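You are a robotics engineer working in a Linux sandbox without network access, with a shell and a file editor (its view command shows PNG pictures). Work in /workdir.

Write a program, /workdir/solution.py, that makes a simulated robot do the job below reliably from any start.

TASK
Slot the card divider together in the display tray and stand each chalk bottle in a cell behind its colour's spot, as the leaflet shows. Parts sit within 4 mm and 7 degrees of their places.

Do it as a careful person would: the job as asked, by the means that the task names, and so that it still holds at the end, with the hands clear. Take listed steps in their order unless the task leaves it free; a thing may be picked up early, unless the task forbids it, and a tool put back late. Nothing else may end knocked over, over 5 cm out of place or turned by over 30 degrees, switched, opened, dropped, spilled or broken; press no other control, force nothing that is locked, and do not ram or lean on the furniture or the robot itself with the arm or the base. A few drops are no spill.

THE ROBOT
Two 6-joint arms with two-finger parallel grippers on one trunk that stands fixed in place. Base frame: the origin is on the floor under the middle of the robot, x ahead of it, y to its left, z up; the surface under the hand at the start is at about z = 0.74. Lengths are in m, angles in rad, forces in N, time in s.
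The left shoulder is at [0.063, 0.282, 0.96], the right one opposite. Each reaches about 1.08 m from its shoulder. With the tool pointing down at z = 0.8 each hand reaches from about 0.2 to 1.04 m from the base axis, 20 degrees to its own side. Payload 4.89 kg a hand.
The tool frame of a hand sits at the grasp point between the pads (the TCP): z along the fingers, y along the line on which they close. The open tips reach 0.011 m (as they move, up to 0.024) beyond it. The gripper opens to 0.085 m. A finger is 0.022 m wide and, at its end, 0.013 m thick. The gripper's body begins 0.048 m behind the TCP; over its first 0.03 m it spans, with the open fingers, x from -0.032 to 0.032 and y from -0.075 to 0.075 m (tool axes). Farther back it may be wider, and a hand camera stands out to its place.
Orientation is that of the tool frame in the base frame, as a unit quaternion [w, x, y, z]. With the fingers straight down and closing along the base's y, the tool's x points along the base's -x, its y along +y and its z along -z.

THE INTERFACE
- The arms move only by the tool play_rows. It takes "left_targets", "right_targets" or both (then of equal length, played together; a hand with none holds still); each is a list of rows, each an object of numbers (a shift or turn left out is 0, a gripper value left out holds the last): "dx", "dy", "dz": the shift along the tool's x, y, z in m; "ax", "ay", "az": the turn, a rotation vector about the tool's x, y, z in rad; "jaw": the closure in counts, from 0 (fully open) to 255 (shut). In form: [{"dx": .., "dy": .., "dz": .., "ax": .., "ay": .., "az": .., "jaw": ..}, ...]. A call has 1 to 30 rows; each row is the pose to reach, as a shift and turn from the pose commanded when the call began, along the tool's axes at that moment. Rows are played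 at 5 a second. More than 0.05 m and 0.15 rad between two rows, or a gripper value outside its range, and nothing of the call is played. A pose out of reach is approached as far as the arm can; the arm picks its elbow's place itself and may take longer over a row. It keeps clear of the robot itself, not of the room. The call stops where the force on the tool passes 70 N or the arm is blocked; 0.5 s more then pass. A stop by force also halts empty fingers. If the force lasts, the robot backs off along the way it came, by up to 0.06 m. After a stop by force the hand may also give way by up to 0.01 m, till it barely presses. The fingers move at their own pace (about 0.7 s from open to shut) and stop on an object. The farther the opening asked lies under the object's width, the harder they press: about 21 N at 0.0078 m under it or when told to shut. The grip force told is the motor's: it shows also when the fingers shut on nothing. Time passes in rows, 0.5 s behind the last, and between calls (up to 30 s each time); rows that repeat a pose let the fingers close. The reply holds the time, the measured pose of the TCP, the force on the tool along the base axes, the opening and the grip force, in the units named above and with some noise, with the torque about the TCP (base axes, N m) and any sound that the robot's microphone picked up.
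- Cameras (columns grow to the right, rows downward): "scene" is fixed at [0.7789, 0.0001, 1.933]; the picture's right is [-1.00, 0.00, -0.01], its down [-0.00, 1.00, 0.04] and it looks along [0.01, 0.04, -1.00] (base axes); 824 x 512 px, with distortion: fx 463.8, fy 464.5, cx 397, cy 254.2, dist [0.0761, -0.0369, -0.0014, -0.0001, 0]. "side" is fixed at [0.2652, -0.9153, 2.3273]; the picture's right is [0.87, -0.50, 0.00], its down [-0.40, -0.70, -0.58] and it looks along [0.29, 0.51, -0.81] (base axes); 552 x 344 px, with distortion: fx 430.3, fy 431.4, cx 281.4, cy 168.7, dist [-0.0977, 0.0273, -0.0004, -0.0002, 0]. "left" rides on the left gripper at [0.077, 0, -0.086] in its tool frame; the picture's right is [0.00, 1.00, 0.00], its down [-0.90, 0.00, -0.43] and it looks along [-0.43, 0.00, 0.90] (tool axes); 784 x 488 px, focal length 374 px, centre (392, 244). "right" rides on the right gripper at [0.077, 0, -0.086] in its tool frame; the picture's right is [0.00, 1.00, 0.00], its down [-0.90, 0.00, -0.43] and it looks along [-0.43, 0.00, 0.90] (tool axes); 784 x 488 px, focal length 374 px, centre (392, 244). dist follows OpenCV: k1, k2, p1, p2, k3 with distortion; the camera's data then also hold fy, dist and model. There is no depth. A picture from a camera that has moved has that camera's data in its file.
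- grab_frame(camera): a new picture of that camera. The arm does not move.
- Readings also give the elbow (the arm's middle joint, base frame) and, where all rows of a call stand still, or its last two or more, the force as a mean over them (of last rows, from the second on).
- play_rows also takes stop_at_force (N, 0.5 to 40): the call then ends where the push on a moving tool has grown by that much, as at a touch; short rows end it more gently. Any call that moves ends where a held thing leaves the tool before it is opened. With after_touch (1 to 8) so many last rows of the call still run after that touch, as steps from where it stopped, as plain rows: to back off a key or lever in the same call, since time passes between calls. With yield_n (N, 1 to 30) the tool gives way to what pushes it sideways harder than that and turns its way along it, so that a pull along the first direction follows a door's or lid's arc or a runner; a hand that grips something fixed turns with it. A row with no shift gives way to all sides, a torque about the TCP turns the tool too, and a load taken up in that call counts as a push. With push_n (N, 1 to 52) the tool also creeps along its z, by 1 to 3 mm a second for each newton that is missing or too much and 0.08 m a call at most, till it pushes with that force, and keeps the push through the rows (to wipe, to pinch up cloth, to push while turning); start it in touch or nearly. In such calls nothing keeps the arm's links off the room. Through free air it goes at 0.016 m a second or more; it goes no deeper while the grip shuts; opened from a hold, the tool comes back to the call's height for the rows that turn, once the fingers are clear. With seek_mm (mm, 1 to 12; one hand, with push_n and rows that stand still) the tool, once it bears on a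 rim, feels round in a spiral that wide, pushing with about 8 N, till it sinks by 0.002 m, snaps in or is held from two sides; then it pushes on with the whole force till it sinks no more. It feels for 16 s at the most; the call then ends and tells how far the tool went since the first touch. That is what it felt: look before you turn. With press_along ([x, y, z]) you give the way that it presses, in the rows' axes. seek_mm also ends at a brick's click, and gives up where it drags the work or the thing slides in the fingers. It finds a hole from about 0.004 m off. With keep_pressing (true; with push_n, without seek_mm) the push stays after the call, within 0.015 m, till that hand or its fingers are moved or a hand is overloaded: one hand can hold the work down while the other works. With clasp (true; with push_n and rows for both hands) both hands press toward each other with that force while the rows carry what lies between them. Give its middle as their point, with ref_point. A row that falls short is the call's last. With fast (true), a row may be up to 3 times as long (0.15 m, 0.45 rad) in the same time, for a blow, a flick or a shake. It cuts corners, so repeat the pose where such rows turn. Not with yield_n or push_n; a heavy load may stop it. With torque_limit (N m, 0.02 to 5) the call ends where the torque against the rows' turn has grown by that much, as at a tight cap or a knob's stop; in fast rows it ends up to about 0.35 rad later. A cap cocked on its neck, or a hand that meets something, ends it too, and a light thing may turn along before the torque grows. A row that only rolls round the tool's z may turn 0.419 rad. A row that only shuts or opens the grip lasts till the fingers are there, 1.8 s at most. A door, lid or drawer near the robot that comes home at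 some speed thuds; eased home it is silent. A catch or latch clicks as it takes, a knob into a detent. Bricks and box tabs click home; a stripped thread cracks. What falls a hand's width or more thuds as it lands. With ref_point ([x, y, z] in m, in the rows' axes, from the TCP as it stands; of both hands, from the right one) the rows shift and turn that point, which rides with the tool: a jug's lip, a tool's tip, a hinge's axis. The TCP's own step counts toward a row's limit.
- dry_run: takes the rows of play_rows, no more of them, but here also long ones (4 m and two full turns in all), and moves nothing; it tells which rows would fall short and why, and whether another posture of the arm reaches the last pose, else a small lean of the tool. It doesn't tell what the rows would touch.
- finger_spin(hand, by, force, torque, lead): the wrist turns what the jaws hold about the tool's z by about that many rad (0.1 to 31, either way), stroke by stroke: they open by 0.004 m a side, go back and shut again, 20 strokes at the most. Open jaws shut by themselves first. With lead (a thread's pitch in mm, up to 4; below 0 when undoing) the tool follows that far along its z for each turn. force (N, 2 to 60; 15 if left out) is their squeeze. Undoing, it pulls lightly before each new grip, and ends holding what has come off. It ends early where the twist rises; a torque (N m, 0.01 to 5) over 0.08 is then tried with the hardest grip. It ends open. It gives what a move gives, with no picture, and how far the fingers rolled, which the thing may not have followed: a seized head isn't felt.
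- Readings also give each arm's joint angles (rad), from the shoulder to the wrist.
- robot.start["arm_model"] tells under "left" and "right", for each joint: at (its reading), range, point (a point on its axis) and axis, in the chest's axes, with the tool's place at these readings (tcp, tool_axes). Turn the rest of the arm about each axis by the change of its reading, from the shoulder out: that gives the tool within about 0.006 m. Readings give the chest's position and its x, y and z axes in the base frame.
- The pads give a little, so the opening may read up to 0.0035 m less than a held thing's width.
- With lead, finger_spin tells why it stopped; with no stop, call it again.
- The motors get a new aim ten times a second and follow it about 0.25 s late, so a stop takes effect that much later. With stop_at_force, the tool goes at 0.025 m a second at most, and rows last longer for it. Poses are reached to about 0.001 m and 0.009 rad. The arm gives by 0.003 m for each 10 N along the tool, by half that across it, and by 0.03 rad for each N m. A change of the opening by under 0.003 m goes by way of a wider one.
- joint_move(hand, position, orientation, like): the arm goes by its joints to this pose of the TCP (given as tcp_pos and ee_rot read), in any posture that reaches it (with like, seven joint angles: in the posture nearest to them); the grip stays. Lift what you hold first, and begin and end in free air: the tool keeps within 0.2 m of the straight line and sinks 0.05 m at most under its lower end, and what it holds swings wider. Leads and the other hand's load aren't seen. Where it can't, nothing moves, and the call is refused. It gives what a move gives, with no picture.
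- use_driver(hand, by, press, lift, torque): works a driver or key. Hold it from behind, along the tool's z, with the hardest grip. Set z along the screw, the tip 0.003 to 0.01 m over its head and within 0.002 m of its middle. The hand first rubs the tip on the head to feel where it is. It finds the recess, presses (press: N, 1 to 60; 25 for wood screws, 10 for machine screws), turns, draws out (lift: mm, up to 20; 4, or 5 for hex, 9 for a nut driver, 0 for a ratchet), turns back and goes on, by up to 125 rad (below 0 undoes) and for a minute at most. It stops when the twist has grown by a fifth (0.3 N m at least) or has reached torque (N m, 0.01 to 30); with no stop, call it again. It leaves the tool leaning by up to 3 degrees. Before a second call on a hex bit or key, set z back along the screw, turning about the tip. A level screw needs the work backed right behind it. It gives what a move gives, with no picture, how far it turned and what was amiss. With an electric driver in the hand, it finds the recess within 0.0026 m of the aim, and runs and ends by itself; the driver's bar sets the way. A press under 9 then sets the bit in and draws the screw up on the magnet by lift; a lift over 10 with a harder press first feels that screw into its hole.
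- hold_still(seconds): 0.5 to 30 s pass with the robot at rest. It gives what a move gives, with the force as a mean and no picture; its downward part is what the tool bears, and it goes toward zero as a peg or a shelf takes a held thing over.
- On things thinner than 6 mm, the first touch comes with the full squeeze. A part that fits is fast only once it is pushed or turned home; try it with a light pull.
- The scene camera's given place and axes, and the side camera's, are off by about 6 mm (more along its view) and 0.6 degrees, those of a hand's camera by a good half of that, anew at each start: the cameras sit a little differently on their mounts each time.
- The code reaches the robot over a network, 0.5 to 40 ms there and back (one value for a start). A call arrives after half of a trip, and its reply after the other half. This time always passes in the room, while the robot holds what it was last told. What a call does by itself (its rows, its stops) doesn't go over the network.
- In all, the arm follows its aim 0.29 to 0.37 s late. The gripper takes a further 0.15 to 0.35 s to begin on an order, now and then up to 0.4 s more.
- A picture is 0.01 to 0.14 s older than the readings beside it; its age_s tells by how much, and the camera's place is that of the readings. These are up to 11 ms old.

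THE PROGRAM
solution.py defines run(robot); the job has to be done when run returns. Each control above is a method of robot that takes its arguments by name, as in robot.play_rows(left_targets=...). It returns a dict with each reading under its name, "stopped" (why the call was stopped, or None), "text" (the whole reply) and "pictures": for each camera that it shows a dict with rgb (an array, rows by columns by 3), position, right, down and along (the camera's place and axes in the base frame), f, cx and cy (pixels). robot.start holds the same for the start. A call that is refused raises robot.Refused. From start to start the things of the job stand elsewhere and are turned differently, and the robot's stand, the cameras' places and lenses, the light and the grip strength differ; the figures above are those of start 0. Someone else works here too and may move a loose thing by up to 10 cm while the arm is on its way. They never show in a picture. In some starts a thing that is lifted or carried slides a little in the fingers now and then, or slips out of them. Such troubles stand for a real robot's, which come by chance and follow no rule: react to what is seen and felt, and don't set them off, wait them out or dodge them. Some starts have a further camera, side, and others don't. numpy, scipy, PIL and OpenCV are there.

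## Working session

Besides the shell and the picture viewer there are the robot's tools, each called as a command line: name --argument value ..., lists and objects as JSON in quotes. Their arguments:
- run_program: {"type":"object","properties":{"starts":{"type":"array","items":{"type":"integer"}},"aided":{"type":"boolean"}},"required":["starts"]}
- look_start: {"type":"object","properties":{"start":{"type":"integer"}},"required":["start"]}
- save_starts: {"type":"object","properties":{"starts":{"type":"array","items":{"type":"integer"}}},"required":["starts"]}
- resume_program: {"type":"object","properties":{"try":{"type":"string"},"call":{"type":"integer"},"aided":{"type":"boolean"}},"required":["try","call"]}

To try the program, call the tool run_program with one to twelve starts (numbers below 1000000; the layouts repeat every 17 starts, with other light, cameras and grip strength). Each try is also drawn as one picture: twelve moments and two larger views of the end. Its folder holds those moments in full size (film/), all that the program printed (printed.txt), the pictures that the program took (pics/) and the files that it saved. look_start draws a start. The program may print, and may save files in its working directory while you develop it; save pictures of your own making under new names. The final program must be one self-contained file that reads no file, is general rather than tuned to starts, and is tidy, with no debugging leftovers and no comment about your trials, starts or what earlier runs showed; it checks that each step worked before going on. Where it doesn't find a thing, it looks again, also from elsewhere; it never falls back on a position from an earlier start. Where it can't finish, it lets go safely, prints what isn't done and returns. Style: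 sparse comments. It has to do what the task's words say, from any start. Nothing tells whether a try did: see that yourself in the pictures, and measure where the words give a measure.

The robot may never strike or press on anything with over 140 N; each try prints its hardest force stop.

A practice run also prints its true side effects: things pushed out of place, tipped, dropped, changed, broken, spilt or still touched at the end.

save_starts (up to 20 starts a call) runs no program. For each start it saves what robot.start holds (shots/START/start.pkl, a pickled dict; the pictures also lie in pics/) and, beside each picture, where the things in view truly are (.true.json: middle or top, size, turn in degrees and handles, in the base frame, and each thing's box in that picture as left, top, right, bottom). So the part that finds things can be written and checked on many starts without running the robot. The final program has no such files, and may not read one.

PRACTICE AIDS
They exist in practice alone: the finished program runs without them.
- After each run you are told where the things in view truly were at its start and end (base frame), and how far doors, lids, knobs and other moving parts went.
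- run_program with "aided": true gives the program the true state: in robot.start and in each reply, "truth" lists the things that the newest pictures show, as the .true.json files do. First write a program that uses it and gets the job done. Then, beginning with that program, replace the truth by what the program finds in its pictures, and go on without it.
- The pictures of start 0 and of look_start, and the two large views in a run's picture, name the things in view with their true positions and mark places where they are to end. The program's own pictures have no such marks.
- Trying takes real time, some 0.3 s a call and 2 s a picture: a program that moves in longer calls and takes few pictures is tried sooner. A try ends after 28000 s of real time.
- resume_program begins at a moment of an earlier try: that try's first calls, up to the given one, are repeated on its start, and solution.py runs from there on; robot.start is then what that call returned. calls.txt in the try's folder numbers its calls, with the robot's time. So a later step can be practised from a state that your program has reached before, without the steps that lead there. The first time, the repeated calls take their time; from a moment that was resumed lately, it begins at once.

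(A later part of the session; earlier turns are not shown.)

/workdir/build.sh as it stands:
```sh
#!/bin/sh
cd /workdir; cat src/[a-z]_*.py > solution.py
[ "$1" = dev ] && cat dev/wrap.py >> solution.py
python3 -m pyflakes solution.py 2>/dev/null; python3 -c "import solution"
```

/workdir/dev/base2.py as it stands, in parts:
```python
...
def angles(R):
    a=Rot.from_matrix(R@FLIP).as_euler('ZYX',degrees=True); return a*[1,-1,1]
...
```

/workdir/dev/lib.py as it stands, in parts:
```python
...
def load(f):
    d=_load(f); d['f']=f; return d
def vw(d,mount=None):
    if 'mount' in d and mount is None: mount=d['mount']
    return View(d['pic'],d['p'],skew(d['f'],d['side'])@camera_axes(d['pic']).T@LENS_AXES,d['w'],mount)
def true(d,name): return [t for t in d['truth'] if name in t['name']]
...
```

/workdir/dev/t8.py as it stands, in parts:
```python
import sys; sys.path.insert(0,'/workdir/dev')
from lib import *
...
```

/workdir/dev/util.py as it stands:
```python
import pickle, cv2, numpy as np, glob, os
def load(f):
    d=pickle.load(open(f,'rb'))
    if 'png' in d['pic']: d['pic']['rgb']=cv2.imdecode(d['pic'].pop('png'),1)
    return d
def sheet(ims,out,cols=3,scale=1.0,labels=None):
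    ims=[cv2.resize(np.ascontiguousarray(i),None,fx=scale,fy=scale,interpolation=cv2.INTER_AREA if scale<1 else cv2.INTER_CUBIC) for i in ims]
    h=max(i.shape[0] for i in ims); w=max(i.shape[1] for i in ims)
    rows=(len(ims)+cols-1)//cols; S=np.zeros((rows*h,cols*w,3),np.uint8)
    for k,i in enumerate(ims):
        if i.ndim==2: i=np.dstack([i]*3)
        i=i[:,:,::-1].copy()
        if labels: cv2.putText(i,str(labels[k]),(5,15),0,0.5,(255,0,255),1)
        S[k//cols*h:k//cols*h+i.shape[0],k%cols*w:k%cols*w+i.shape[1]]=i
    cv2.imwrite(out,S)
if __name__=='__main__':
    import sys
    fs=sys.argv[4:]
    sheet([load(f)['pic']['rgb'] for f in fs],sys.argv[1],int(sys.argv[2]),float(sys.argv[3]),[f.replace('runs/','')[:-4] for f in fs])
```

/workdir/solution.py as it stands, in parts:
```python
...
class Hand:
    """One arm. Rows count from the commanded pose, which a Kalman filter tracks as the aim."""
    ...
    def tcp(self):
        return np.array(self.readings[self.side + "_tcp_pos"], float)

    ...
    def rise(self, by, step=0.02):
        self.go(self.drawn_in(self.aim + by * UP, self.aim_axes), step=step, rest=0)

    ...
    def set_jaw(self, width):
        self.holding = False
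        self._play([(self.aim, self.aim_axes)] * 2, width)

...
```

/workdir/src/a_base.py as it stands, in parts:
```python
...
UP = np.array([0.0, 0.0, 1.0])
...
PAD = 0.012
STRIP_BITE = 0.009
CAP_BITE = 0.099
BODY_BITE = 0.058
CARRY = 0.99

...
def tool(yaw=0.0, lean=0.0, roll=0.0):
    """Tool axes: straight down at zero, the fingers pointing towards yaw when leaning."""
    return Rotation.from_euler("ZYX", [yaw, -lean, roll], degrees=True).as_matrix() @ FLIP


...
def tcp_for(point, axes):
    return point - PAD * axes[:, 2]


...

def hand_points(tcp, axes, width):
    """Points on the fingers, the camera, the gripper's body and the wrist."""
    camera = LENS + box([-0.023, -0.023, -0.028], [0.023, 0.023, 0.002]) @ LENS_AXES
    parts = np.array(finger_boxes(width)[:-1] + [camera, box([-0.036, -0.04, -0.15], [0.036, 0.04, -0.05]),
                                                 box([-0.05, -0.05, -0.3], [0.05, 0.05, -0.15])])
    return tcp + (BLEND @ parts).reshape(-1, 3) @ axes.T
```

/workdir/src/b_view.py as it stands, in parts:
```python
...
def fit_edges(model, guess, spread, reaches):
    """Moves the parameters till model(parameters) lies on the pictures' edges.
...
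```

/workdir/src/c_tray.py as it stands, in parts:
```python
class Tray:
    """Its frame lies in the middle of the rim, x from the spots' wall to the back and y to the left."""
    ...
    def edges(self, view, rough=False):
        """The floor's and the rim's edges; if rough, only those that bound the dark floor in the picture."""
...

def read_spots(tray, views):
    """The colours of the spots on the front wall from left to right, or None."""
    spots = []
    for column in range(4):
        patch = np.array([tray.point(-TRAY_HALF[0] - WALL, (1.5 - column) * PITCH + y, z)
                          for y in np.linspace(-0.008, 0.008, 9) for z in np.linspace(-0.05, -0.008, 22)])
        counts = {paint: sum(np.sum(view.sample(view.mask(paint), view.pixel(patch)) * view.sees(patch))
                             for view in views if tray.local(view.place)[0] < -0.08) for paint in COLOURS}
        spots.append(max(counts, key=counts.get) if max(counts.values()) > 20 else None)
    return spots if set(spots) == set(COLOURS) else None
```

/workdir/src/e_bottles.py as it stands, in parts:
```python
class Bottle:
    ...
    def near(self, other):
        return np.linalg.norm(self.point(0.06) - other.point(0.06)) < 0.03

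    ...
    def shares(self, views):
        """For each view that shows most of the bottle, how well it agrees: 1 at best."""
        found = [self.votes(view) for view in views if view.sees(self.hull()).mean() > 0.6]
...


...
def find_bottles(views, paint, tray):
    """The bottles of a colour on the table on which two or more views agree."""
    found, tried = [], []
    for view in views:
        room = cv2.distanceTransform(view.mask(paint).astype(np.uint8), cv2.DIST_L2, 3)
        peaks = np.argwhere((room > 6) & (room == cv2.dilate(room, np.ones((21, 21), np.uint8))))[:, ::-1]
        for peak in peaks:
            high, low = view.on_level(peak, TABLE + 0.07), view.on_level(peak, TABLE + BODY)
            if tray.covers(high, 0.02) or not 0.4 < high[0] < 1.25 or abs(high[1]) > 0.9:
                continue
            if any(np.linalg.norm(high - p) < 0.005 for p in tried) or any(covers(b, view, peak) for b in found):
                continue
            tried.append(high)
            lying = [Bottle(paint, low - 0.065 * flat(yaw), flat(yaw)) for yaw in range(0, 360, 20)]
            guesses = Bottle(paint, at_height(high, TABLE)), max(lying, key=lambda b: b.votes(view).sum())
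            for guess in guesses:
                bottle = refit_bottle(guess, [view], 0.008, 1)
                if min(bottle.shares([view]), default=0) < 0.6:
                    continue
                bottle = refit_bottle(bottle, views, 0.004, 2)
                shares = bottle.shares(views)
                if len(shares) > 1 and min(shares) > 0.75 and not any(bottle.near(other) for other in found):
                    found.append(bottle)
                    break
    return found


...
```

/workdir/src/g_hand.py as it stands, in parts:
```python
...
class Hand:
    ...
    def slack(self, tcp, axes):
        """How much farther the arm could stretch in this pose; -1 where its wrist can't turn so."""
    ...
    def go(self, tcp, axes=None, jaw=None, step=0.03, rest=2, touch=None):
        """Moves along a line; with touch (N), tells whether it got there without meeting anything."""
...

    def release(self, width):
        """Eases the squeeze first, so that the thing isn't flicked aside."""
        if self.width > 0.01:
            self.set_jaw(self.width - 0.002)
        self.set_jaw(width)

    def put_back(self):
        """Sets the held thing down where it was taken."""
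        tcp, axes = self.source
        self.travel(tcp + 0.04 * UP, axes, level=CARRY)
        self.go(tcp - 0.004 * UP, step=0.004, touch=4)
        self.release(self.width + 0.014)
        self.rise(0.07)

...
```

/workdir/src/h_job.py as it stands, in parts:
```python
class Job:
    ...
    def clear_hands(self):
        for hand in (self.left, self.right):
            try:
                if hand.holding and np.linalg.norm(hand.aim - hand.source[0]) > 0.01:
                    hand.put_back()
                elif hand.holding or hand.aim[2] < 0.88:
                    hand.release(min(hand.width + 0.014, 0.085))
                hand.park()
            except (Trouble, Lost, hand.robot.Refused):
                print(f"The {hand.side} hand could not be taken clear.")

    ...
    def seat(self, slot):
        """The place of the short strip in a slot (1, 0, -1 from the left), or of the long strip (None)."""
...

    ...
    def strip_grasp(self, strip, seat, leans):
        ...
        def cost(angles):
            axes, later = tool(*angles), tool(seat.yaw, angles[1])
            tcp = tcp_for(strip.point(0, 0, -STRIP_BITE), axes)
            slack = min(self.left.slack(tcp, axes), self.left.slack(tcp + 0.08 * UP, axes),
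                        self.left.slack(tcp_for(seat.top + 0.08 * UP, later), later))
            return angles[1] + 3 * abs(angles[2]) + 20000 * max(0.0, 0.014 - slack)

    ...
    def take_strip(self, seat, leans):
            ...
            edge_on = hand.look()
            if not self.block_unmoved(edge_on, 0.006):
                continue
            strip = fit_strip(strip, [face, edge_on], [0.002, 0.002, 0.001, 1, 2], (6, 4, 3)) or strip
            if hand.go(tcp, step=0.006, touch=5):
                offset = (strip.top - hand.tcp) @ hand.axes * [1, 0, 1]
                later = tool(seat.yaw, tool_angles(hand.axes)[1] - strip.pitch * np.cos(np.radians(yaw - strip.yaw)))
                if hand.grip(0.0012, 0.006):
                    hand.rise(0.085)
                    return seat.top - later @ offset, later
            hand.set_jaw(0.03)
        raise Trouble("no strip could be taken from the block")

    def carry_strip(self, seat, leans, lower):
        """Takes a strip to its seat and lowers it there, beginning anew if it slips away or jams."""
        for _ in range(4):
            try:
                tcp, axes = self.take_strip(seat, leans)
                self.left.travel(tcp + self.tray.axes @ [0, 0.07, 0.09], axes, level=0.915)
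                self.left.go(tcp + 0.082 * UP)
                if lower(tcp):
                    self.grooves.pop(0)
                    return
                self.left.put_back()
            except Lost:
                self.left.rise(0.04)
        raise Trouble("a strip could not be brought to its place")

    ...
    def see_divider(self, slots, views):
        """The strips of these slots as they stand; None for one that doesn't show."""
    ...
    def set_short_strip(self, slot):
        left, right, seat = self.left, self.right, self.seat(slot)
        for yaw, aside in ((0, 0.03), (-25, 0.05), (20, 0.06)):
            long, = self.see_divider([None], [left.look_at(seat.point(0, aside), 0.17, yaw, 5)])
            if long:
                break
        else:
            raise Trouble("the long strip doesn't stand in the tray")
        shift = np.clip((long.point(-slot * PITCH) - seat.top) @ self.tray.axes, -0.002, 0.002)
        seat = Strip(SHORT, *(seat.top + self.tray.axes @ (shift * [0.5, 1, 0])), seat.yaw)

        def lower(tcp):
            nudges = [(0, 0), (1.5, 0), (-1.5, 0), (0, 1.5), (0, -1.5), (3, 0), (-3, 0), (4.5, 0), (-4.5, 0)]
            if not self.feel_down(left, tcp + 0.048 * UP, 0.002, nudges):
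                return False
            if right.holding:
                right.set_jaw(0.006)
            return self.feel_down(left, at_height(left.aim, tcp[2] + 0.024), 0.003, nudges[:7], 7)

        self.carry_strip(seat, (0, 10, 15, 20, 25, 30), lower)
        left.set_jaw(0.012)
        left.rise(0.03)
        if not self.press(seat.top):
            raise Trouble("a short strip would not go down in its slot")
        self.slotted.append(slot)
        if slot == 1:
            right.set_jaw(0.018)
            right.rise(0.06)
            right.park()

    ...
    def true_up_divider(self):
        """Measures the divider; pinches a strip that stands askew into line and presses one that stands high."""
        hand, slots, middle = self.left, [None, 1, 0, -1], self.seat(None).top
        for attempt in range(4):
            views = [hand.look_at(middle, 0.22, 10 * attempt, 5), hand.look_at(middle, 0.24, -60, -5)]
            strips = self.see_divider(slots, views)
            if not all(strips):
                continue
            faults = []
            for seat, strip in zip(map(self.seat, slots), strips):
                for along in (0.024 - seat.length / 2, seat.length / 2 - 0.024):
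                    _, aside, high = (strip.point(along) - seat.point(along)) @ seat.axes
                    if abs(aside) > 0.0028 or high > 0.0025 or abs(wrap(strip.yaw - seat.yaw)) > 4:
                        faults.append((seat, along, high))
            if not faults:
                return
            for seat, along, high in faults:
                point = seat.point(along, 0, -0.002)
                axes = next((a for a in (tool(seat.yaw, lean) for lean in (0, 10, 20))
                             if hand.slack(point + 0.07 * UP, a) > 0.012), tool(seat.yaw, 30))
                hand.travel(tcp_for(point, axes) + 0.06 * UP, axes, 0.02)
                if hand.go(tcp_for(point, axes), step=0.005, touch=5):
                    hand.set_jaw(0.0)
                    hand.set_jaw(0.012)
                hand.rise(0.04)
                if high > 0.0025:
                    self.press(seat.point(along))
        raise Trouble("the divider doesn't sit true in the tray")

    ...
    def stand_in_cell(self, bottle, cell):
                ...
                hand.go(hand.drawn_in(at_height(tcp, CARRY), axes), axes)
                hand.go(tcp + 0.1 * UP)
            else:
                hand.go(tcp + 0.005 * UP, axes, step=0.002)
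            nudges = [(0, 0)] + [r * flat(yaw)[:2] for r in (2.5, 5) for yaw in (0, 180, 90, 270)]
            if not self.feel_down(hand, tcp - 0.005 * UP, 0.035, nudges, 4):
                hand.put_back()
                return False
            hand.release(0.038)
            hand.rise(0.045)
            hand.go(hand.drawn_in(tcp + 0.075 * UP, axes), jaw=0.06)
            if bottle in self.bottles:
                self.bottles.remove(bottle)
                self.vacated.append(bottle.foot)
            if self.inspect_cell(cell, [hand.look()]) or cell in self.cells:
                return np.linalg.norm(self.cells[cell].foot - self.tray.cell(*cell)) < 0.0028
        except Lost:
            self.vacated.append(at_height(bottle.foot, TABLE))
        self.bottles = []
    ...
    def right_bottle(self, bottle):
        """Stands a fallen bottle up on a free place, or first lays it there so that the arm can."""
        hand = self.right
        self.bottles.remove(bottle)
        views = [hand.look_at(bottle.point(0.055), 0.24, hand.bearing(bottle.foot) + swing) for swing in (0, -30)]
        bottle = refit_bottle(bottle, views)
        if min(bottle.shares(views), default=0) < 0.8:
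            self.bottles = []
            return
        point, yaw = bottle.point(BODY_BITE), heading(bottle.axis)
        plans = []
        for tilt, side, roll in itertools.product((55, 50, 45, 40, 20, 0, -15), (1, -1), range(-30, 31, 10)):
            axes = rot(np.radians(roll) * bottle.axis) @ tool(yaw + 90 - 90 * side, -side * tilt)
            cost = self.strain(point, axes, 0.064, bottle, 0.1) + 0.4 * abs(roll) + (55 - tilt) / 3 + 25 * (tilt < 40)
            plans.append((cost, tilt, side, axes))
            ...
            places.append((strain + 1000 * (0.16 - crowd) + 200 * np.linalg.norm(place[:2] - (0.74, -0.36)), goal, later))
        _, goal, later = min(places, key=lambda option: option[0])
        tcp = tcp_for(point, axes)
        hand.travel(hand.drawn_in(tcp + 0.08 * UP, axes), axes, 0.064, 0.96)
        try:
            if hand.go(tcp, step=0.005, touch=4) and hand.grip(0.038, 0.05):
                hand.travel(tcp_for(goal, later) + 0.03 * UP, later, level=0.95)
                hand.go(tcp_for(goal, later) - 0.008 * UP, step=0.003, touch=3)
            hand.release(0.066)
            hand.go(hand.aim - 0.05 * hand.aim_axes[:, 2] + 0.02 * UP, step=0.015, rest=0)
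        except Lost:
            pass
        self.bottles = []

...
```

run_program --starts '[16]' --aided true

```text
start 16: the program ran to its end; ended at 284 s after 176 calls; force stops 0; side effects: none; picture: runs/012_start16/film.png
truly, at the start (base frame, m): long divider strip middle [0.899, 0.194, 0.783], turned -68.0 degrees; short divider strip middle [0.746, 0.133, 0.783], turned -68.0 degrees; short divider strip middle [0.797, 0.153, 0.783], turned -68.0 degrees; short divider strip middle [0.848, 0.173, 0.783], turned -68.0 degrees; red chalk bottle middle [0.743, -0.529, 0.795], turned 159.0 degrees; red chalk bottle middle [0.661, -0.52, 0.795], turned 14.0 degrees; yellow chalk bottle middle [0.655, -0.333, 0.795], turned 27.0 degrees; yellow chalk bottle middle [0.878, -0.447, 0.795], turned -149.0 degrees; blue chalk bottle middle [0.743, -0.307, 0.795], turned 119.0 degrees; blue chalk bottle middle [0.733, -0.416, 0.795], turned 90.0 degrees; green chalk bottle middle [0.905, -0.302, 0.795], turned 167.0 degrees; green chalk bottle middle [0.636, -0.43, 0.795], turned -36.0 degrees; display tray middle [0.74, -0.1, 0.775], turned -90.0 degrees
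truly, at the end (base frame, m): long divider strip middle [0.899, 0.194, 0.783], turned -68.0 degrees; short divider strip middle [0.746, 0.133, 0.783], turned -68.0 degrees; short divider strip middle [0.797, 0.153, 0.783], turned -68.0 degrees; short divider strip middle [0.848, 0.173, 0.783], turned -68.0 degrees; red chalk bottle middle [0.743, -0.529, 0.795], turned 159.0 degrees; red chalk bottle middle [0.661, -0.52, 0.795], turned 14.0 degrees; yellow chalk bottle middle [0.655, -0.333, 0.795], turned 27.0 degrees; yellow chalk bottle middle [0.878, -0.447, 0.795], turned -149.0 degrees; blue chalk bottle middle [0.737, -0.317, 0.795], turned 117.0 degrees; blue chalk bottle middle [0.733, -0.416, 0.795], turned 90.0 degrees; green chalk bottle middle [0.905, -0.302, 0.795], turned 167.0 degrees; green chalk bottle middle [0.636, -0.43, 0.795], turned -36.0 degrees; display tray middle [0.74, -0.1, 0.775], turned -90.0 degrees; leaflet middle [1.1, -0.22, 0.873], turned -81.0 degrees
-0.4] [-0.1, 0.5, 2.2] [-1.0, 0.0, -0.6] [0. 0. 0.] [0. 0. 0.]
0.095 True z 0.1065 0.1078 w 0.0270 [-0.1, 1.3, 1.8] [0.1, 0.7, 0.8] [0.5, 0.0, -0.6] [ 0.  0. -1.] [ 0.  0. -1.]
0.097 True z 0.1091 0.1089 w 0.0262 [-0.5, 0.8, -0.2] [0.8, 0.6, -0.9] [-0.2, 0.5, -0.6] [ 0.  0. -1.] [ 0.  0. -1.]
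0.097 True z 0.1087 0.1088 w 0.0266 [-0.9, 0.4, -0.2] [-0.6, 0.0, 0.4] [0.2, 0.8, -0.3] [ 0.  1. -1.] [ 0.  1. -1.]
0.097 True z 0.1083 0.1247 w 0.0264 [-0.2, 0.7, 1.3] [0.1, -0.9, 0.5] [0.4, 0.5, 0.1] [ 0.  0. -1.] [ 0.  0. -1.]
0.097 True z 0.1085 0.1087 w 0.0264 [0.9, 0.7, -0.7] [-0.2, 1.1, 0.5] [0.7, -0.4, 0.5] [ 0.  1. -1.] [ 0.  1. -1.]
0.097 True z 0.1083 0.1080 w 0.0261 [-0.3, -0.3, -0.6] [0.3, -0.4, 0.3] [0.1, 0.3, 0.2] [ 0.  0. -1.] [ 0.  0. -1.]
0.099 True z 0.1124 0.1129 w 0.0263 [-0.2, -0.1, -0.4] [-1.0, 0.4, -1.5] [-0.5, 0.3, 0.3] [ 0.  0. -1.] [ 0.  0. -1.]
0.099 True z 0.1112 0.1114 w 0.0263 [-0.5, 1.0, -0.1] [0.9, -0.4, 0.1] [-0.5, -0.5, 0.2] [-1.  0. -1.] [-1.  0. -1.]
0.099 True z 0.1107 0.1108 w 0.0266 [1.0, -0.1, -0.3] [0.3, 0.7, -0.8] [0.3, -0.4, 0.2] [ 0.  0. -1.] [ 0.  0. -1.]
0.099 True z 0.1112 0.1114 w 0.0263 [-1.0, 0.1, -0.1] [-1.2, 0.3, 0.7] [0.2, -0.2, -0.2] [-1.  1. -1.] [-1.  1. -1.]
0.099 True z 0.1121 0.1118 w 0.0263 [0.1, 0.6, -0.2] [1.0, 0.6, 0.1] [-0.4, 0.0, 0.0] [ 0. -1. -1.] [ 0. -1. -1.]
0.101 True z 0.1132 0.1134 w 0.0264 [0.3, 0.8, -1.0] [0.7, 0.6, 0.4] [0.1, 0.7, 0.9] [ 0.  0. -1.] [ 0.  0. -1.]
0.101 True z 0.1137 0.1139 w 0.0265 [0.1, 0.5, -0.5] [0.2, 0.3, -0.2] [0.6, -0.5, 0.0] [ 0.  0. -1.] [ 0.  0. -1.]
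0.101 True z 0.1132 0.1132 w 0.0262 [-0.2, 0.4, -0.2] [0.8, 0.2, 0.4] [1.1, 0.2, 0.6] [ 0.  0. -1.] [ 0.  0. -1.]
0.101 True z 0.1127 0.1128 w 0.0265 [0.7, -0.1, 0.4] [1.2, -0.3, 0.5] [-0.2, -0.1, 0.0] [ 0.  0. -1.] [ 0.  0. -1.]
0.101 True z 0.1124 0.1123 w 0.0265 [-0.1, -0.8, -0.6] [-0.4, 0.3, 0.5] [-1.1, -0.8, -0.1] [-1.  0. -1.] [-1.  0. -1.]
0.103 True z 0.1142 0.1142 w 0.0263 [-0.1, 0.5, -0.7] [1.2, -0.7, 0.4] [-0.5, 0.3, -0.3] [ 0. -1. -1.] [ 0. -1. -1.]
0.103 True z 0.1157 0.1157 w 0.0268 [-0.2, -1.2, -0.3] [-0.6, -0.3, 0.6] [0.3, -1.3, 0.1] [-1.  0. -1.] [-1.  0. -1.]
0.103 True z 0.1148 0.1304 w 0.0265 [1.1, -0.3, 0.1] [0.5, -0.4, 0.8] [-0.2, -0.4, -0.3] [ 0.  0. -1.] [ 0.  0. -1.]
0.103 True z 0.1153 0.1154 w 0.0265 [0.4, -0.1, -0.3] [-0.2, -0.6, 1.1] [0.5, -0.2, -1.1] [ 0. -1. -1.] [ 0. -1. -1.]
0.103 True z 0.1157 0.1156 w 0.0265 [-0.9, -0.6, 1.3] [1.1, -0.2, 1.7] [-0.6, 0.2, 0.4] [ 0.  0. -1.] [ 0.  0. -1.]
```

```bash
cd /workdir; cat src/[a-g]_*.py > solution.py; cat >> solution.py <<'E'

def run(robot):
    np.set_printoptions(suppress=True, precision=1)
    R = dict(robot.start)
    h = Hand(robot, "right", R)
    def B():
        t = min((t for t in R["truth"] if "bottle" in t["name"]), key=lambda t: np.linalg.norm(np.array(t["centre"])[:2] - h.tcp[:2]))
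        return t["centre"], t["tilt"], t["foot_top_z"], h.tcp, h.width, R["right_force"], R["right_moment"]
    np.set_printoptions(suppress=True, precision=4)
    print(*B())
    for w in (0.0249, 0.038, 0.038, 0.05):
        robot.grab_frame(camera="right")
        h.set_jaw(w); print(w, *B())
    robot.grab_frame(camera="right")
    h.rise(0.045); print(*B())
E
```

```text
(no output)
```

resume_program --try "011_start16" --call 187 --aided true

```text
start 16: the program ran to its end; ended at 415 s after 10 calls; force stops 0; side effects: none; picture: runs/013_start16/film.png
truly, at the start (base frame, m): long divider strip middle [0.899, 0.194, 0.783], turned -68.0 degrees; short divider strip middle [0.746, 0.133, 0.783], turned -68.0 degrees; short divider strip middle [0.797, 0.153, 0.783], turned -68.0 degrees; short divider strip middle [0.848, 0.173, 0.783], turned -68.0 degrees; red chalk bottle middle [0.743, -0.529, 0.795], turned 159.0 degrees; red chalk bottle middle [0.661, -0.52, 0.795], turned 14.0 degrees; yellow chalk bottle middle [0.655, -0.333, 0.795], turned 27.0 degrees; yellow chalk bottle middle [0.878, -0.447, 0.795], turned -149.0 degrees; blue chalk bottle middle [0.743, -0.307, 0.795], turned 119.0 degrees; blue chalk bottle middle [0.733, -0.416, 0.795], turned 90.0 degrees; green chalk bottle middle [0.905, -0.302, 0.795], turned 167.0 degrees; green chalk bottle middle [0.636, -0.43, 0.795], turned -36.0 degrees; display tray middle [0.74, -0.1, 0.775], turned -90.0 degrees
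truly, at the end (base frame, m): long divider strip middle [0.741, -0.102, 0.785], turned -90.0 degrees; short divider strip middle [0.741, -0.049, 0.785], turned 0.0 degrees; short divider strip middle [0.741, -0.101, 0.785], turned 0.0 degrees; short divider strip middle [0.741, -0.154, 0.785], turned 0.0 degrees; red chalk bottle middle [0.743, -0.529, 0.795], turned 159.0 degrees; red chalk bottle middle [0.661, -0.52, 0.795], turned 14.0 degrees; yellow chalk bottle middle [0.768, -0.074, 0.805], turned 48.0 degrees; yellow chalk bottle middle [0.878, -0.447, 0.795], turned -149.0 degrees; blue chalk bottle middle [0.743, -0.307, 0.795], turned 119.0 degrees; blue chalk bottle middle [0.733, -0.416, 0.795], turned 90.0 degrees; green chalk bottle middle [0.905, -0.302, 0.795], turned 167.0 degrees; green chalk bottle middle [0.767, -0.182, 0.805], turned -14.0 degrees; display tray middle [0.741, -0.101, 0.775], turned -90.0 degrees; grooved block middle [0.822, 0.163, 0.752], turned -68.0 degrees; leaflet middle [1.1, -0.22, 0.873], turned -81.0 degrees
[0.768, -0.074, 0.806] 0 [0.75, 0.861] [ 0.7687 -0.073   0.8627] 0.0266 [0.6, 0.4, -0.8] [0.01, -0.05, -0.01]
0.0249 [0.768, -0.074, 0.806] 0 [0.75, 0.861] [ 0.7687 -0.073   0.8627] 0.0266 [0.0, 0.1, -0.1] [0.04, 0.04, 0.01]
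0.038 [0.768, -0.074, 0.805] 0 [0.75, 0.861] [ 0.7687 -0.073   0.8627] 0.0373 [0.0, -0.2, 0.1] [0.01, 0.03, -0.02]
0.038 [0.768, -0.074, 0.805] 0 [0.75, 0.861] [ 0.7687 -0.073   0.8627] 0.0373 [-1.1, 0.3, -0.1] [-0.01, 0.03, 0.0]
0.05 [0.768, -0.074, 0.805] 0 [0.75, 0.861] [ 0.7687 -0.073   0.8627] 0.0494 [0.6, -0.2, -0.1] [0.01, 0.01, 0.03]
[0.768, -0.074, 0.805] 0 [0.75, 0.861] [ 0.7689 -0.0728  0.9076] 0.0494 [0.0, -1.0, -0.1] [0.0, 0.0, -0.01]
```

```bash
cd /workdir; for r in 009_start13 010_start13 011_start14; do echo $r; grep "MOVED.*bottle\|CELL\|grip.*bottle 0\|STOP.*cell" runs/$r/log.txt | cut -c1-200 | head -40; done; grep -n -B1 -A5 "call 224\|call 210" runs/011_start16/log.txt
```

```text
009_start13
grip 342.8 red chalk bottle 0.0267 29.7 [-18.   0.  -0.] [-0.7  0.4 54.9]
STOP 359.7 fill_cell/feel_down stopped in row 28 (right hand): the force on the t L [0.6207, 0.4493, 1.041] R [0.7663, 0.0296, 0.8608]
grip 375.2 yellow chalk bottle 0.0268 29.6 [ 4.  0. -0.] [-0.5 -0.3 54.5]
STOP 389.4 fill_cell/feel_down stopped in row 28 (right hand): the force on the t L [0.6207, 0.4493, 1.041] R [0.7662, -0.0251, 0.8604]
MOVED 390.9 fill_cell yellow chalk bottle [0.766, -0.025, 0.806] [0.763, -0.021, 0.805] -37.0 -37.0 0 R [0.7662, -0.0251, 0.8604] L [0.6207, 0.4493, 1.041]
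grip 404.4 blue chalk bottle 0.0266 30.0 [2. 0. 0.] [-0.1  0.7 53.8]
STOP 417.9 fill_cell/feel_down stopped in row 28 (right hand): the force on the t L [0.6207, 0.4493, 1.041] R [0.7667, -0.0778, 0.8596]
grip 434.1 green chalk bottle 0.0267 30.1 [-3.  0.  0.] [ 0.5 -0.5 54.5]
STOP 448.2 fill_cell/feel_down stopped in row 28 (right hand): the force on the t L [0.6207, 0.4493, 1.041] R [0.7662, -0.1297, 0.8606]
grip 464.9 red chalk bottle 0.0269 29.2 [-14.  -0.   0.] [-0.1 -0.8 52.2]
STOP 481.7 fill_cell/feel_down stopped in row 28 (right hand): the force on the t L [0.6207, 0.4493, 1.041] R [0.7127, 0.0284, 0.8582]
grip 499.4 yellow chalk bottle 0.0264 29.9 [-0.  0.  0.] [ 0.1 -0.  54. ]
STOP 514.3 fill_cell/feel_down stopped in row 28 (right hand): the force on the t L [0.6207, 0.4493, 1.041] R [0.7132, -0.0248, 0.8599]
MOVED 515.8 fill_cell yellow chalk bottle [0.714, -0.024, 0.805] [0.716, -0.029, 0.805] -99.0 -99.0 0 R [0.7133, -0.0248, 0.8599] L [0.6207, 0.4493, 1.041]
grip 531.5 blue chalk bottle 0.0268 30.2 [-8. -0. -0.] [-0.4  0.2 54.4]
STOP 546.3 fill_cell/feel_down stopped in row 28 (right hand): the force on the t L [0.6207, 0.4493, 1.041] R [0.7136, -0.0774, 0.8601]
grip 560.9 green chalk bottle 0.0267 30.2 [ 6. -0. -0.] [ 0.4 -0.7 54.1]
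STOP 574.1 fill_cell/feel_down stopped in row 28 (right hand): the force on the t L [0.6207, 0.4493, 1.041] R [0.7144, -0.1296, 0.8598]
CELL (0, 0) [ 0.2  2.1 -0. ] [0.66 0.72]
CELL (0, 1) [-3.2  4.1 -0. ] [0.91 0.9 ]
CELL (0, 2) [ 1.4 -1.4 -0. ] [0.89 0.91]
CELL (0, 3) [ 0.8 -2.5 -0. ] [0.93 0.96]
CELL (1, 0) [-0.4 -0.1 -0. ] [0.62 0.56]
CELL (1, 1) [ 1.7 -4.  -0. ] [0.97 0.91]
CELL (1, 2) [-2.2 -0.3 -0. ] [0.97 0.98]
CELL (1, 3) [ 0.8 -1.7 -0. ] [0.96]
010_start13
011_start14
grip 328.3 yellow chalk bottle 0.0267 28.0 [ 4. -0. -0.] [ 1.5 -0.6 55.1]
STOP 342.5 fill_row/stand_in_cell/feel_down stopped in row 28 (right hand): the force on the t L [0.6203, 0.4503, 1.0383] R [0.7667, -0.0246, 0.8611]
CELL (0, 1) True seen [ 0.1 -2.7] true (array([-0.3, -3.2]), 0) fill_row/stand_in_cell
grip 361.4 red chalk bottle 0.0266 28.2 [-17.   0.   0.] [ 0.1 -0.2 53.9]
STOP 378.1 fill_row/stand_in_cell/feel_down stopped in row 28 (right hand): the force on the t L [0.6203, 0.4503, 1.0382] R [0.7661, 0.0288, 0.8599]
CELL (0, 0) True seen [-0.3 -0. ] true (array([-0.4, -0.2]), 0) fill_row/stand_in_cell
grip 395.7 green chalk bottle 0.0267 27.4 [-6.  0. -0.] [ 1.1  0.2 54.6]
STOP 409.7 fill_row/stand_in_cell/feel_down stopped in row 28 (right hand): the force on the t L [0.6203, 0.4501, 1.0383] R [0.7669, -0.1308, 0.8605]
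CELL (0, 3) True seen [ 0.1 -1.6] true (array([-0.3, -1.2]), 0) fill_row/stand_in_cell
grip 425.6 blue chalk bottle 0.0268 27.7 [2. 0. 0.] [ 0.4 -0.7 54.7]
STOP 438.8 fill_row/stand_in_cell/feel_down stopped in row 28 (right hand): the force on the t L [0.6203, 0.4502, 1.0382] R [0.7673, -0.0777, 0.8605]
MOVED 441.2 fill_row/stand_in_cell blue chalk bottle [0.767, -0.078, 0.806] [0.763, -0.074, 0.805] 106.0 108.0 0 R [0.7673, -0.0777, 0.8605] L [0.6203, 0.4502, 1.0383]
CELL (0, 2) False seen [-3.7  3. ] true (array([-3.3,  2.8]), 0) fill_row/stand_in_cell
OFFCELL (0, 2) [-3.7  3. ]
grip 453.4 blue chalk bottle 0.0269 27.5 [46.  0. -0.] [ 0.9  0.1 56.1]
STOP 456.9 fill_row/stand_in_cell/feel_down stopped in row 4 (right hand): the force on the to L [0.6202, 0.4501, 1.0383] R [0.7664, -0.0773, 0.8609]
CELL (0, 2) True seen [ 0. -1.] true (array([-0.3, -1.2]), 0) fill_row/stand_in_cell
grip 473.9 green chalk bottle 0.0269 27.6 [-5.  0.  0.] [-0.5  0.2 54.6]
STOP 487.6 fill_row/stand_in_cell/feel_down stopped in row 28 (right hand): the force on the t L [0.6203, 0.4502, 1.0382] R [0.714, -0.1304, 0.8606]
CELL (1, 3) True seen [ 1.3 -1. ] true (array([ 1.7, -1.2]), 0) fill_row/stand_in_cell
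grip 506.0 red chalk bottle 0.0269 27.5 [-15.  -0.   0.] [ 0.4 -0.6 55.3]
STOP 522.7 fill_row/stand_in_cell/feel_down stopped in row 28 (right hand): the force on the t L [0.6203, 0.4501, 1.0382] R [0.714, 0.0283, 0.8614]
CELL (1, 0) True seen [ 0.7 -1.9] true (array([ 0.6, -2.2]), 0) fill_row/stand_in_cell
grip 540.9 blue chalk bottle 0.0267 27.8 [-8. -0. -0.] [ 0.2  0.4 56.2]
STOP 556.0 fill_row/stand_in_cell/feel_down stopped in row 28 (right hand): the force on the t L [0.6203, 0.4502, 1.0383] R [0.7137, -0.0786, 0.862]
CELL (1, 2) True seen [ 0.3 -1.6] true (array([-0.3, -1.2]), 0) fill_row/stand_in_cell
grip 574.1 yellow chalk bottle 0.0268 27.9 [-2. 10. -0.] [ 7.2 -0.3 54.6]
STOP 589.5 fill_row/stand_in_cell/feel_down stopped in row 28 (right hand): the force on the t L [0.6203, 0.4502, 1.0382] R [0.7116, -0.0263, 0.8609]
CELL (1, 1) True seen [-0.4 -1. ] true (array([-0.3, -1.2]), 0) fill_row/stand_in_cell
CELL (0, 0) True seen [-0.5 -0.3] true (array([-0.4, -0.2]), 0) check_cells
CELL (1, 0) True seen [ 0.4 -2.2] true (array([ 0.6, -2.2]), 0) check_cells
CELL (0, 1) True seen [ 0.3 -2.5] true (array([-0.3, -2.2]), 0) check_cells
CELL (1, 1) True seen [-0.8 -1. ] true (array([-0.3, -1.2]), 0) check_cells
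CELL (0, 2) True seen [ 0.  -1.1] true (array([-0.3, -1.2]), 0) check_cells
CELL (1, 2) True seen [-0.4 -1.6] true (array([-0.3, -1.2]), 0) check_cells
CELL (0, 3) True seen [ 0.1 -1.9] true (array([-0.3, -1.2]), 0) check_cells
CELL (1, 3) True seen [ 1.2 -1. ] true (array([ 1.7, -1.2]), 0) check_cells
62-CELL (0, 1) True seen [1.4 0.3] true (array([1.7, 0.4]), 0) fill_row/stand_in_cell
63:call 210 fill_row/stand_in_cell/take_bottle grip True 0.0267
64-grip 449.3 red chalk bottle 0.0267 20.9 [-22.   0.   0.] [ 1.4 -1.7 55.9]
65-call 213 feel fill_row/stand_in_cell aim [ 0.7676 -0.0194  0.8567] thing ([0.766, -0.02, 0.906], 86.0, 2, [0.849, 0.962]) tcp [ 0.7666 -0.0184  0.9614]
66-STOP 466.2 fill_row/stand_in_cell/feel_down stopped in row 28 (right hand): the force on the t L [0.6201, 0.4498, 1.039] R [0.768, -0.0191, 0.8615]
67-   felt True calls 1 above 0.0048 [-0.7, 0.5, -0.2]
68-CELL (0, 0) False seen [ 1.6 -2.3] true (array([ 1.6, -1.6]), 0) fill_row/stand_in_cell
69-OFFCELL (0, 0) [ 1.6 -2.3]
70:call 224 fill_row/stand_in_cell/take_bottle grip True 0.0268
71-grip 481.6 red chalk bottle 0.0268 21.3 [50.  0. -0.] [ 0.6 -0.3 54.5]
72-call 225 feel fill_row/stand_in_cell aim [ 0.7672 -0.0198  0.8553] thing ([0.767, -0.021, 0.81], 86.0, 1, [0.754, 0.866]) tcp [ 0.7674 -0.02    0.8645]
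73-STOP 485.0 fill_row/stand_in_cell/feel_down stopped in row 4 (right hand): the force on the to L [0.6201, 0.4498, 1.039] R [0.768, -0.0198, 0.8603]
74-   felt True calls 1 above 0.0050 [0.4, -0.4, 1.0]
75-CELL (0, 0) False seen [ 2.6 -3.6] true (array([ 3.6, -3.6]), 0) fill_row/stand_in_cellgrep: runs/010_start13/log.txt: No such file or directory
```

```bash
cd /workdir; cat > dev/t9.py <<'E'
exec(''.join(open('/workdir/src/'+f).read() for f in ('a_base.py','b_view.py','g_hand.py')))
R={'left_tcp_pos':[0,0,0],'left_ee_rot':[0,0,1,0]}
h=Hand(None,'left',R)
for x,y in((0.74,-0.15),(0.79,-0.1),(0.79,-0.15),(0.84,-0.05),(0.84,-0.1),(0.84,-0.15)):
  for up in (0.08,0.10):
    print(x,y,up,[round(h.slack(tcp_for(np.array([x,y-0.053,0.82+up]),tool(0,l)),tool(0,l))*1000) for l in (0,10,15,20,25,30,35)], [round(h.slack(tcp_for(np.array([x,y,0.82+up]),tool(-90,l)),tool(-90,l))*1000) for l in (20,25,30,35)])
E
python3 dev/t9.py; python3 - <<'E'
import json,glob
for k in range(17):
    f=glob.glob(f'/workdir/shots/{k}/pics/*scene*.true.json')
    if not f: continue
    d=json.load(open(f[0])); d=d if isinstance(d,list) else d.get('things',d)
    print(k,[(t['name'][:7],t['centre'][:2],t['yaw']) for t in d if any(n in t['name'] for n in('tray','long','block','leaflet'))])
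E
```

```text
0.74 -0.15 0.08 [-19, 15, 32, 47, 62, 75, 87] [73, 87, 100, 112]
0.74 -0.15 0.1 [-24, 11, 27, 43, 58, 72, 84] [69, 82, 96, 108]
0.79 -0.1 0.08 [-25, 12, 29, 46, 62, 76, 89] [59, 71, 82, 93]
0.79 -0.1 0.1 [-30, 7, 25, 42, 58, 73, 86] [54, 66, 78, 89]
0.79 -0.15 0.08 [-56, -21, -4, 12, 27, 41, 53] [33, 45, 58, 69]
0.79 -0.15 0.1 [-61, -25, -8, 8, 24, 38, 51] [28, 41, 54, 65]
0.84 -0.05 0.08 [-36, 3, 21, 39, 56, 71, 84] [38, 49, 59, 69]
0.84 -0.05 0.1 [-41, -2, 17, 35, 52, 67, 81] [34, 45, 55, 65]
0.84 -0.1 0.08 [-64, -27, -9, 8, 24, 39, 52] [16, 27, 38, 49]
0.84 -0.1 0.1 [-69, -31, -13, 4, 21, 36, 49] [11, 23, 34, 45]
0.84 -0.15 0.08 [-94, -58, -40, -24, -9, 5, 18] [-9, 3, 15, 26]
0.84 -0.15 0.1 [-99, -62, -44, -28, -12, 2, 15] [-13, -1, 11, 22]
0 [('long di', [0.95, 0.401], -74.0), ('display', [0.74, 0.05], -90.0), ('grooved', [0.871, 0.379], -74.0)]
1 [('long di', [0.804, 0.282], -70.0), ('grooved', [0.727, 0.254], -70.0), ('display', [0.74, -0.1], -90.0)]
2 [('long di', [0.942, 0.278], -107.0), ('display', [0.79, 0.0], -90.0), ('grooved', [0.863, 0.302], -107.0)]
3 [('long di', [0.902, 0.225], -98.0), ('display', [0.79, -0.1], -90.0), ('grooved', [0.82, 0.236], -98.0)]
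4 [('long di', [0.869, 0.178], -104.0), ('grooved', [0.789, 0.198], -104.0), ('display', [0.74, -0.15], -90.0)]
5 [('long di', [0.937, 0.11], -97.0), ('display', [0.74, -0.1], -90.0), ('grooved', [0.856, 0.12], -97.0)]
6 [('long di', [0.917, 0.31], -107.0), ('grooved', [0.838, 0.335], -107.0), ('display', [0.74, 0.0], -90.0)]
7 [('long di', [0.9, 0.141], -108.0), ('grooved', [0.822, 0.166], -108.0), ('display', [0.74, -0.1], -90.0)]
8 [('long di', [0.919, 0.151], -79.0), ('grooved', [0.838, 0.135], -79.0), ('display', [0.84, -0.1], -90.0)]
9 [('long di', [0.995, 0.373], -110.0), ('display', [0.84, 0.05], -90.0)]
10 [('long di', [0.89, 0.293], -91.0), ('display', [0.79, 0.05], -90.0)]
11 [('long di', [0.959, 0.239], -65.0), ('display', [0.79, -0.1], -90.0), ('grooved', [0.884, 0.204], -65.0)]
12 [('long di', [0.97, 0.273], -56.0), ('display', [0.79, -0.05], -90.0)]
13 [('long di', [0.853, 0.284], -91.0), ('grooved', [0.771, 0.286], -91.0), ('display', [0.74, -0.05], -90.0)]
14 [('long di', [0.807, 0.271], -84.0), ('grooved', [0.725, 0.263], -84.0), ('display', [0.74, -0.05], -90.0)]
15 [('long di', [0.789, 0.154], -119.0), ('grooved', [0.717, 0.195], -119.0), ('display', [0.74, -0.15], -90.0)]
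16 [('long di', [0.899, 0.194], -68.0), ('display', [0.74, -0.1], -90.0)]
```

```bash
cd /workdir; python3 - <<'E'
def sub(p,a,b):
    s=open(p).read(); assert s.count(a)==1,(p,a,s.count(a)); open(p,'w').write(s.replace(a,b))
sub('src/c_tray.py','def read_spots(','''def refit_tray(tray, views):
    """The tray by its rim alone, for when it is no longer empty."""
    x, _, agreeing = fit_edges(lambda at: [e for view in views for e in Tray(*at).edges(view)[1::2]],
                               tray.values, [0.002, 0.002, 0.0001, 0.5], (5, 3, 2))
    return Tray(*x) if agreeing > 0.5 else tray


def read_spots(''')
E
cat > dev/t10.py <<'E'
import sys; sys.path.insert(0,'/workdir/dev')
from lib import *
for r in sorted(glob.glob('/workdir/runs/011*')):
  for pat in ('true_up','check_cells'):
    ds=[load(f) for f in sorted(glob.glob(r+f'/*{pat}*.pkl'))]
    if not ds: continue
    n=2 if pat=='true_up' else 4
    for k in range(0,len(ds),n):
        vs=[vw(d) for d in ds[k:k+n]]
        t=true(ds[k],'tray')[0]
        out=[]
        for off in ((0,0),(0.002,-0.002),(-0.002,0.002)):
            t0=Tray(t['centre'][0]+off[0],t['centre'][1]+off[1])
            x,e,ag=fit_edges(lambda at: [e for view in vs for e in Tray(*at).edges(view)[1::2]],t0.values,[0.002,0.002,0.0001,0.5],(5,3,2))
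            out.append(np.r_[(x[:2]-t['centre'][:2])*1000,x[3],ag])
        print(r[-12:],pat,t['centre'],*out)
E
python3 dev/t10.py
```

```text
s/011_start0 true_up [0.741, 0.049, 0.775] [-0.25 -0.09  0.05  0.97] [-0.24 -0.09  0.05  0.96] [-0.25 -0.08  0.05  0.97]
/011_start14 true_up [0.74, -0.051, 0.775] [-0.27  0.31  0.27  0.97] [-0.27  0.31  0.27  0.97] [-0.28  0.31  0.27  0.97]
/011_start14 check_cells [0.74, -0.051, 0.775] [-0.04 -0.14  0.42  0.52] [ 1.89 -0.68 -0.99  0.31] [-0.05 -0.13  0.42  0.52]
/011_start16 true_up [0.741, -0.099, 0.775] [-0.91  0.27  0.01  0.97] [-0.91  0.27  0.    0.97] [-0.91  0.28  0.    0.97]
/011_start16 true_up [0.741, -0.1, 0.775] [-0.89  0.54 -0.03  0.97] [-0.88  0.54 -0.03  0.97] [-0.89  0.56 -0.03  0.97]
/011_start16 check_cells [0.741, -0.101, 0.775] [-1.06  0.42 -0.11  0.51] [ 2.4  -2.47 -0.17  0.37] [-1.06  0.43 -0.11  0.5 ]
s/011_start8 true_up [0.841, -0.099, 0.775] [-0.56  0.34  0.06  0.95] [-0.56  0.33  0.06  0.95] [-0.56  0.34  0.06  0.94]
s/011_start8 check_cells [0.841, -0.099, 0.775] [-0.6   0.05  0.09  0.56] [ 0.5  -0.01 -0.41  0.34] [-0.61  0.07  0.09  0.56]
s/011_start9 true_up [0.841, 0.049, 0.775] [-0.63  0.48  0.2   0.96] [-0.63  0.47  0.2   0.96] [-0.64  0.49  0.2   0.96]
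s/011_start9 check_cells [0.841, 0.049, 0.775] [-0.71  0.14  0.06  0.55] [ 1.75 -2.51 -0.05  0.2 ] [-0.72  0.17  0.06  0.55]
```

```bash
cd /workdir; cat > dev/sub.py <<'E'
def sub(p,a,b,n=1):
    p='/workdir/'+p
    s=open(p).read(); assert s.count(a)==n,(p,a,s.count(a)); open(p,'w').write(s.replace(a,b))
E
python3 - <<'E'
import sys; sys.path.insert(0,'dev')
from sub import sub
sub('src/c_tray.py','return Tray(*x) if agreeing > 0.5 else tray','return Tray(*x) if agreeing > 0.8 else tray')
sub('src/a_base.py','STRIP_BITE = 0.009','STRIP_BITE = 0.013')
sub('src/a_base.py','CARRY = 0.99','CARRY = 1.0')
sub('src/a_base.py','\n\n\n\ndef hand_points','\n\ndef hand_points')
sub('src/g_hand.py','''    def release(self, width):
        """Eases the squeeze first, so that the thing isn't flicked aside."""
        if self.width > 0.01:
            self.set_jaw(self.width - 0.002)
        self.set_jaw(width)
''','''    def release(self):
        """Opens only a little, so that the thing can't follow a pad far."""
        self.set_jaw(min(self.width + 0.0045, 0.085))
''')
sub('src/g_hand.py','''        self.release(self.width + 0.014)
        self.rise(0.07)''','''        self.release()
        self.rise(0.07)''')
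h='src/h_job.py'
sub(h,'hand.release(min(hand.width + 0.014, 0.085))','hand.release()')
sub(h,'''self.left.slack(tcp + 0.08 * UP, axes),
                        self.left.slack(tcp_for(seat.top + 0.08 * UP, later), later))
            return angles[1] + 3 * abs(angles[2]) + 20000 * max(0.0, 0.014 - slack)''','''self.left.slack(tcp + 0.1 * UP, axes),
                        self.left.slack(tcp_for(seat.top + 0.09 * UP, later), later))
            return angles[1] + 3 * abs(angles[2]) + 20000 * max(0.0, 0.011 - slack)''')
sub(h,'hand.rise(0.085)','hand.rise(0.1)')
sub(h,'''tcp + self.tray.axes @ [0, 0.07, 0.09], axes, level=0.915)
                self.left.go(tcp + 0.082 * UP)''','''tcp + self.tray.axes @ [0, 0.07, 0.1], axes, level=0.915)
                self.left.go(tcp + 0.1 * UP)''')
sub(h,'tcp[2] + 0.024), 0.003','tcp[2] + 0.028), 0.003')
sub(h,'(0, 10, 15, 20, 25, 30), lower)','(0, 10, 15, 20, 25, 30, 35), lower)')
sub(h,'''            strips = self.see_divider(slots, views)
            if not all''','''            self.tray = refit_tray(self.tray, views)
            strips = self.see_divider(slots, views)
            if not all''')
sub(h,"hand, slots, middle = self.left, [None, 1, 0, -1], self.seat(None).top","hand, slots, middle = self.left, [None, 1, 0, -1], self.seat(None).top")
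sub(h,'''            hand.release(0.038)
            hand.rise(0.045)
''','''            hand.release()
            hand.rise(0.04, 0.01)
''')
sub(h,'hand.release(0.066)','hand.set_jaw(0.066)')
sub(h,"if min(bottle.shares(views), default=0) < 0.8:","if min(bottle.shares(views), default=0) < 0.7:")
sub('src/e_bottles.py',"if len(shares) > 1 and min(shares) > 0.75 and not any(bottle.near(other) for other in found):","""least = 0.75 if bottle.standing else 0.65
                if len(shares) > 1 and min(shares) > least and not any(bottle.near(other) for other in found):""")
sub('src/e_bottles.py',"if min(bottle.shares([view]), default=0) < 0.6:","if min(bottle.shares([view]), default=0) < 0.55:")
E
./build.sh dev
```

```text
(no output)
```

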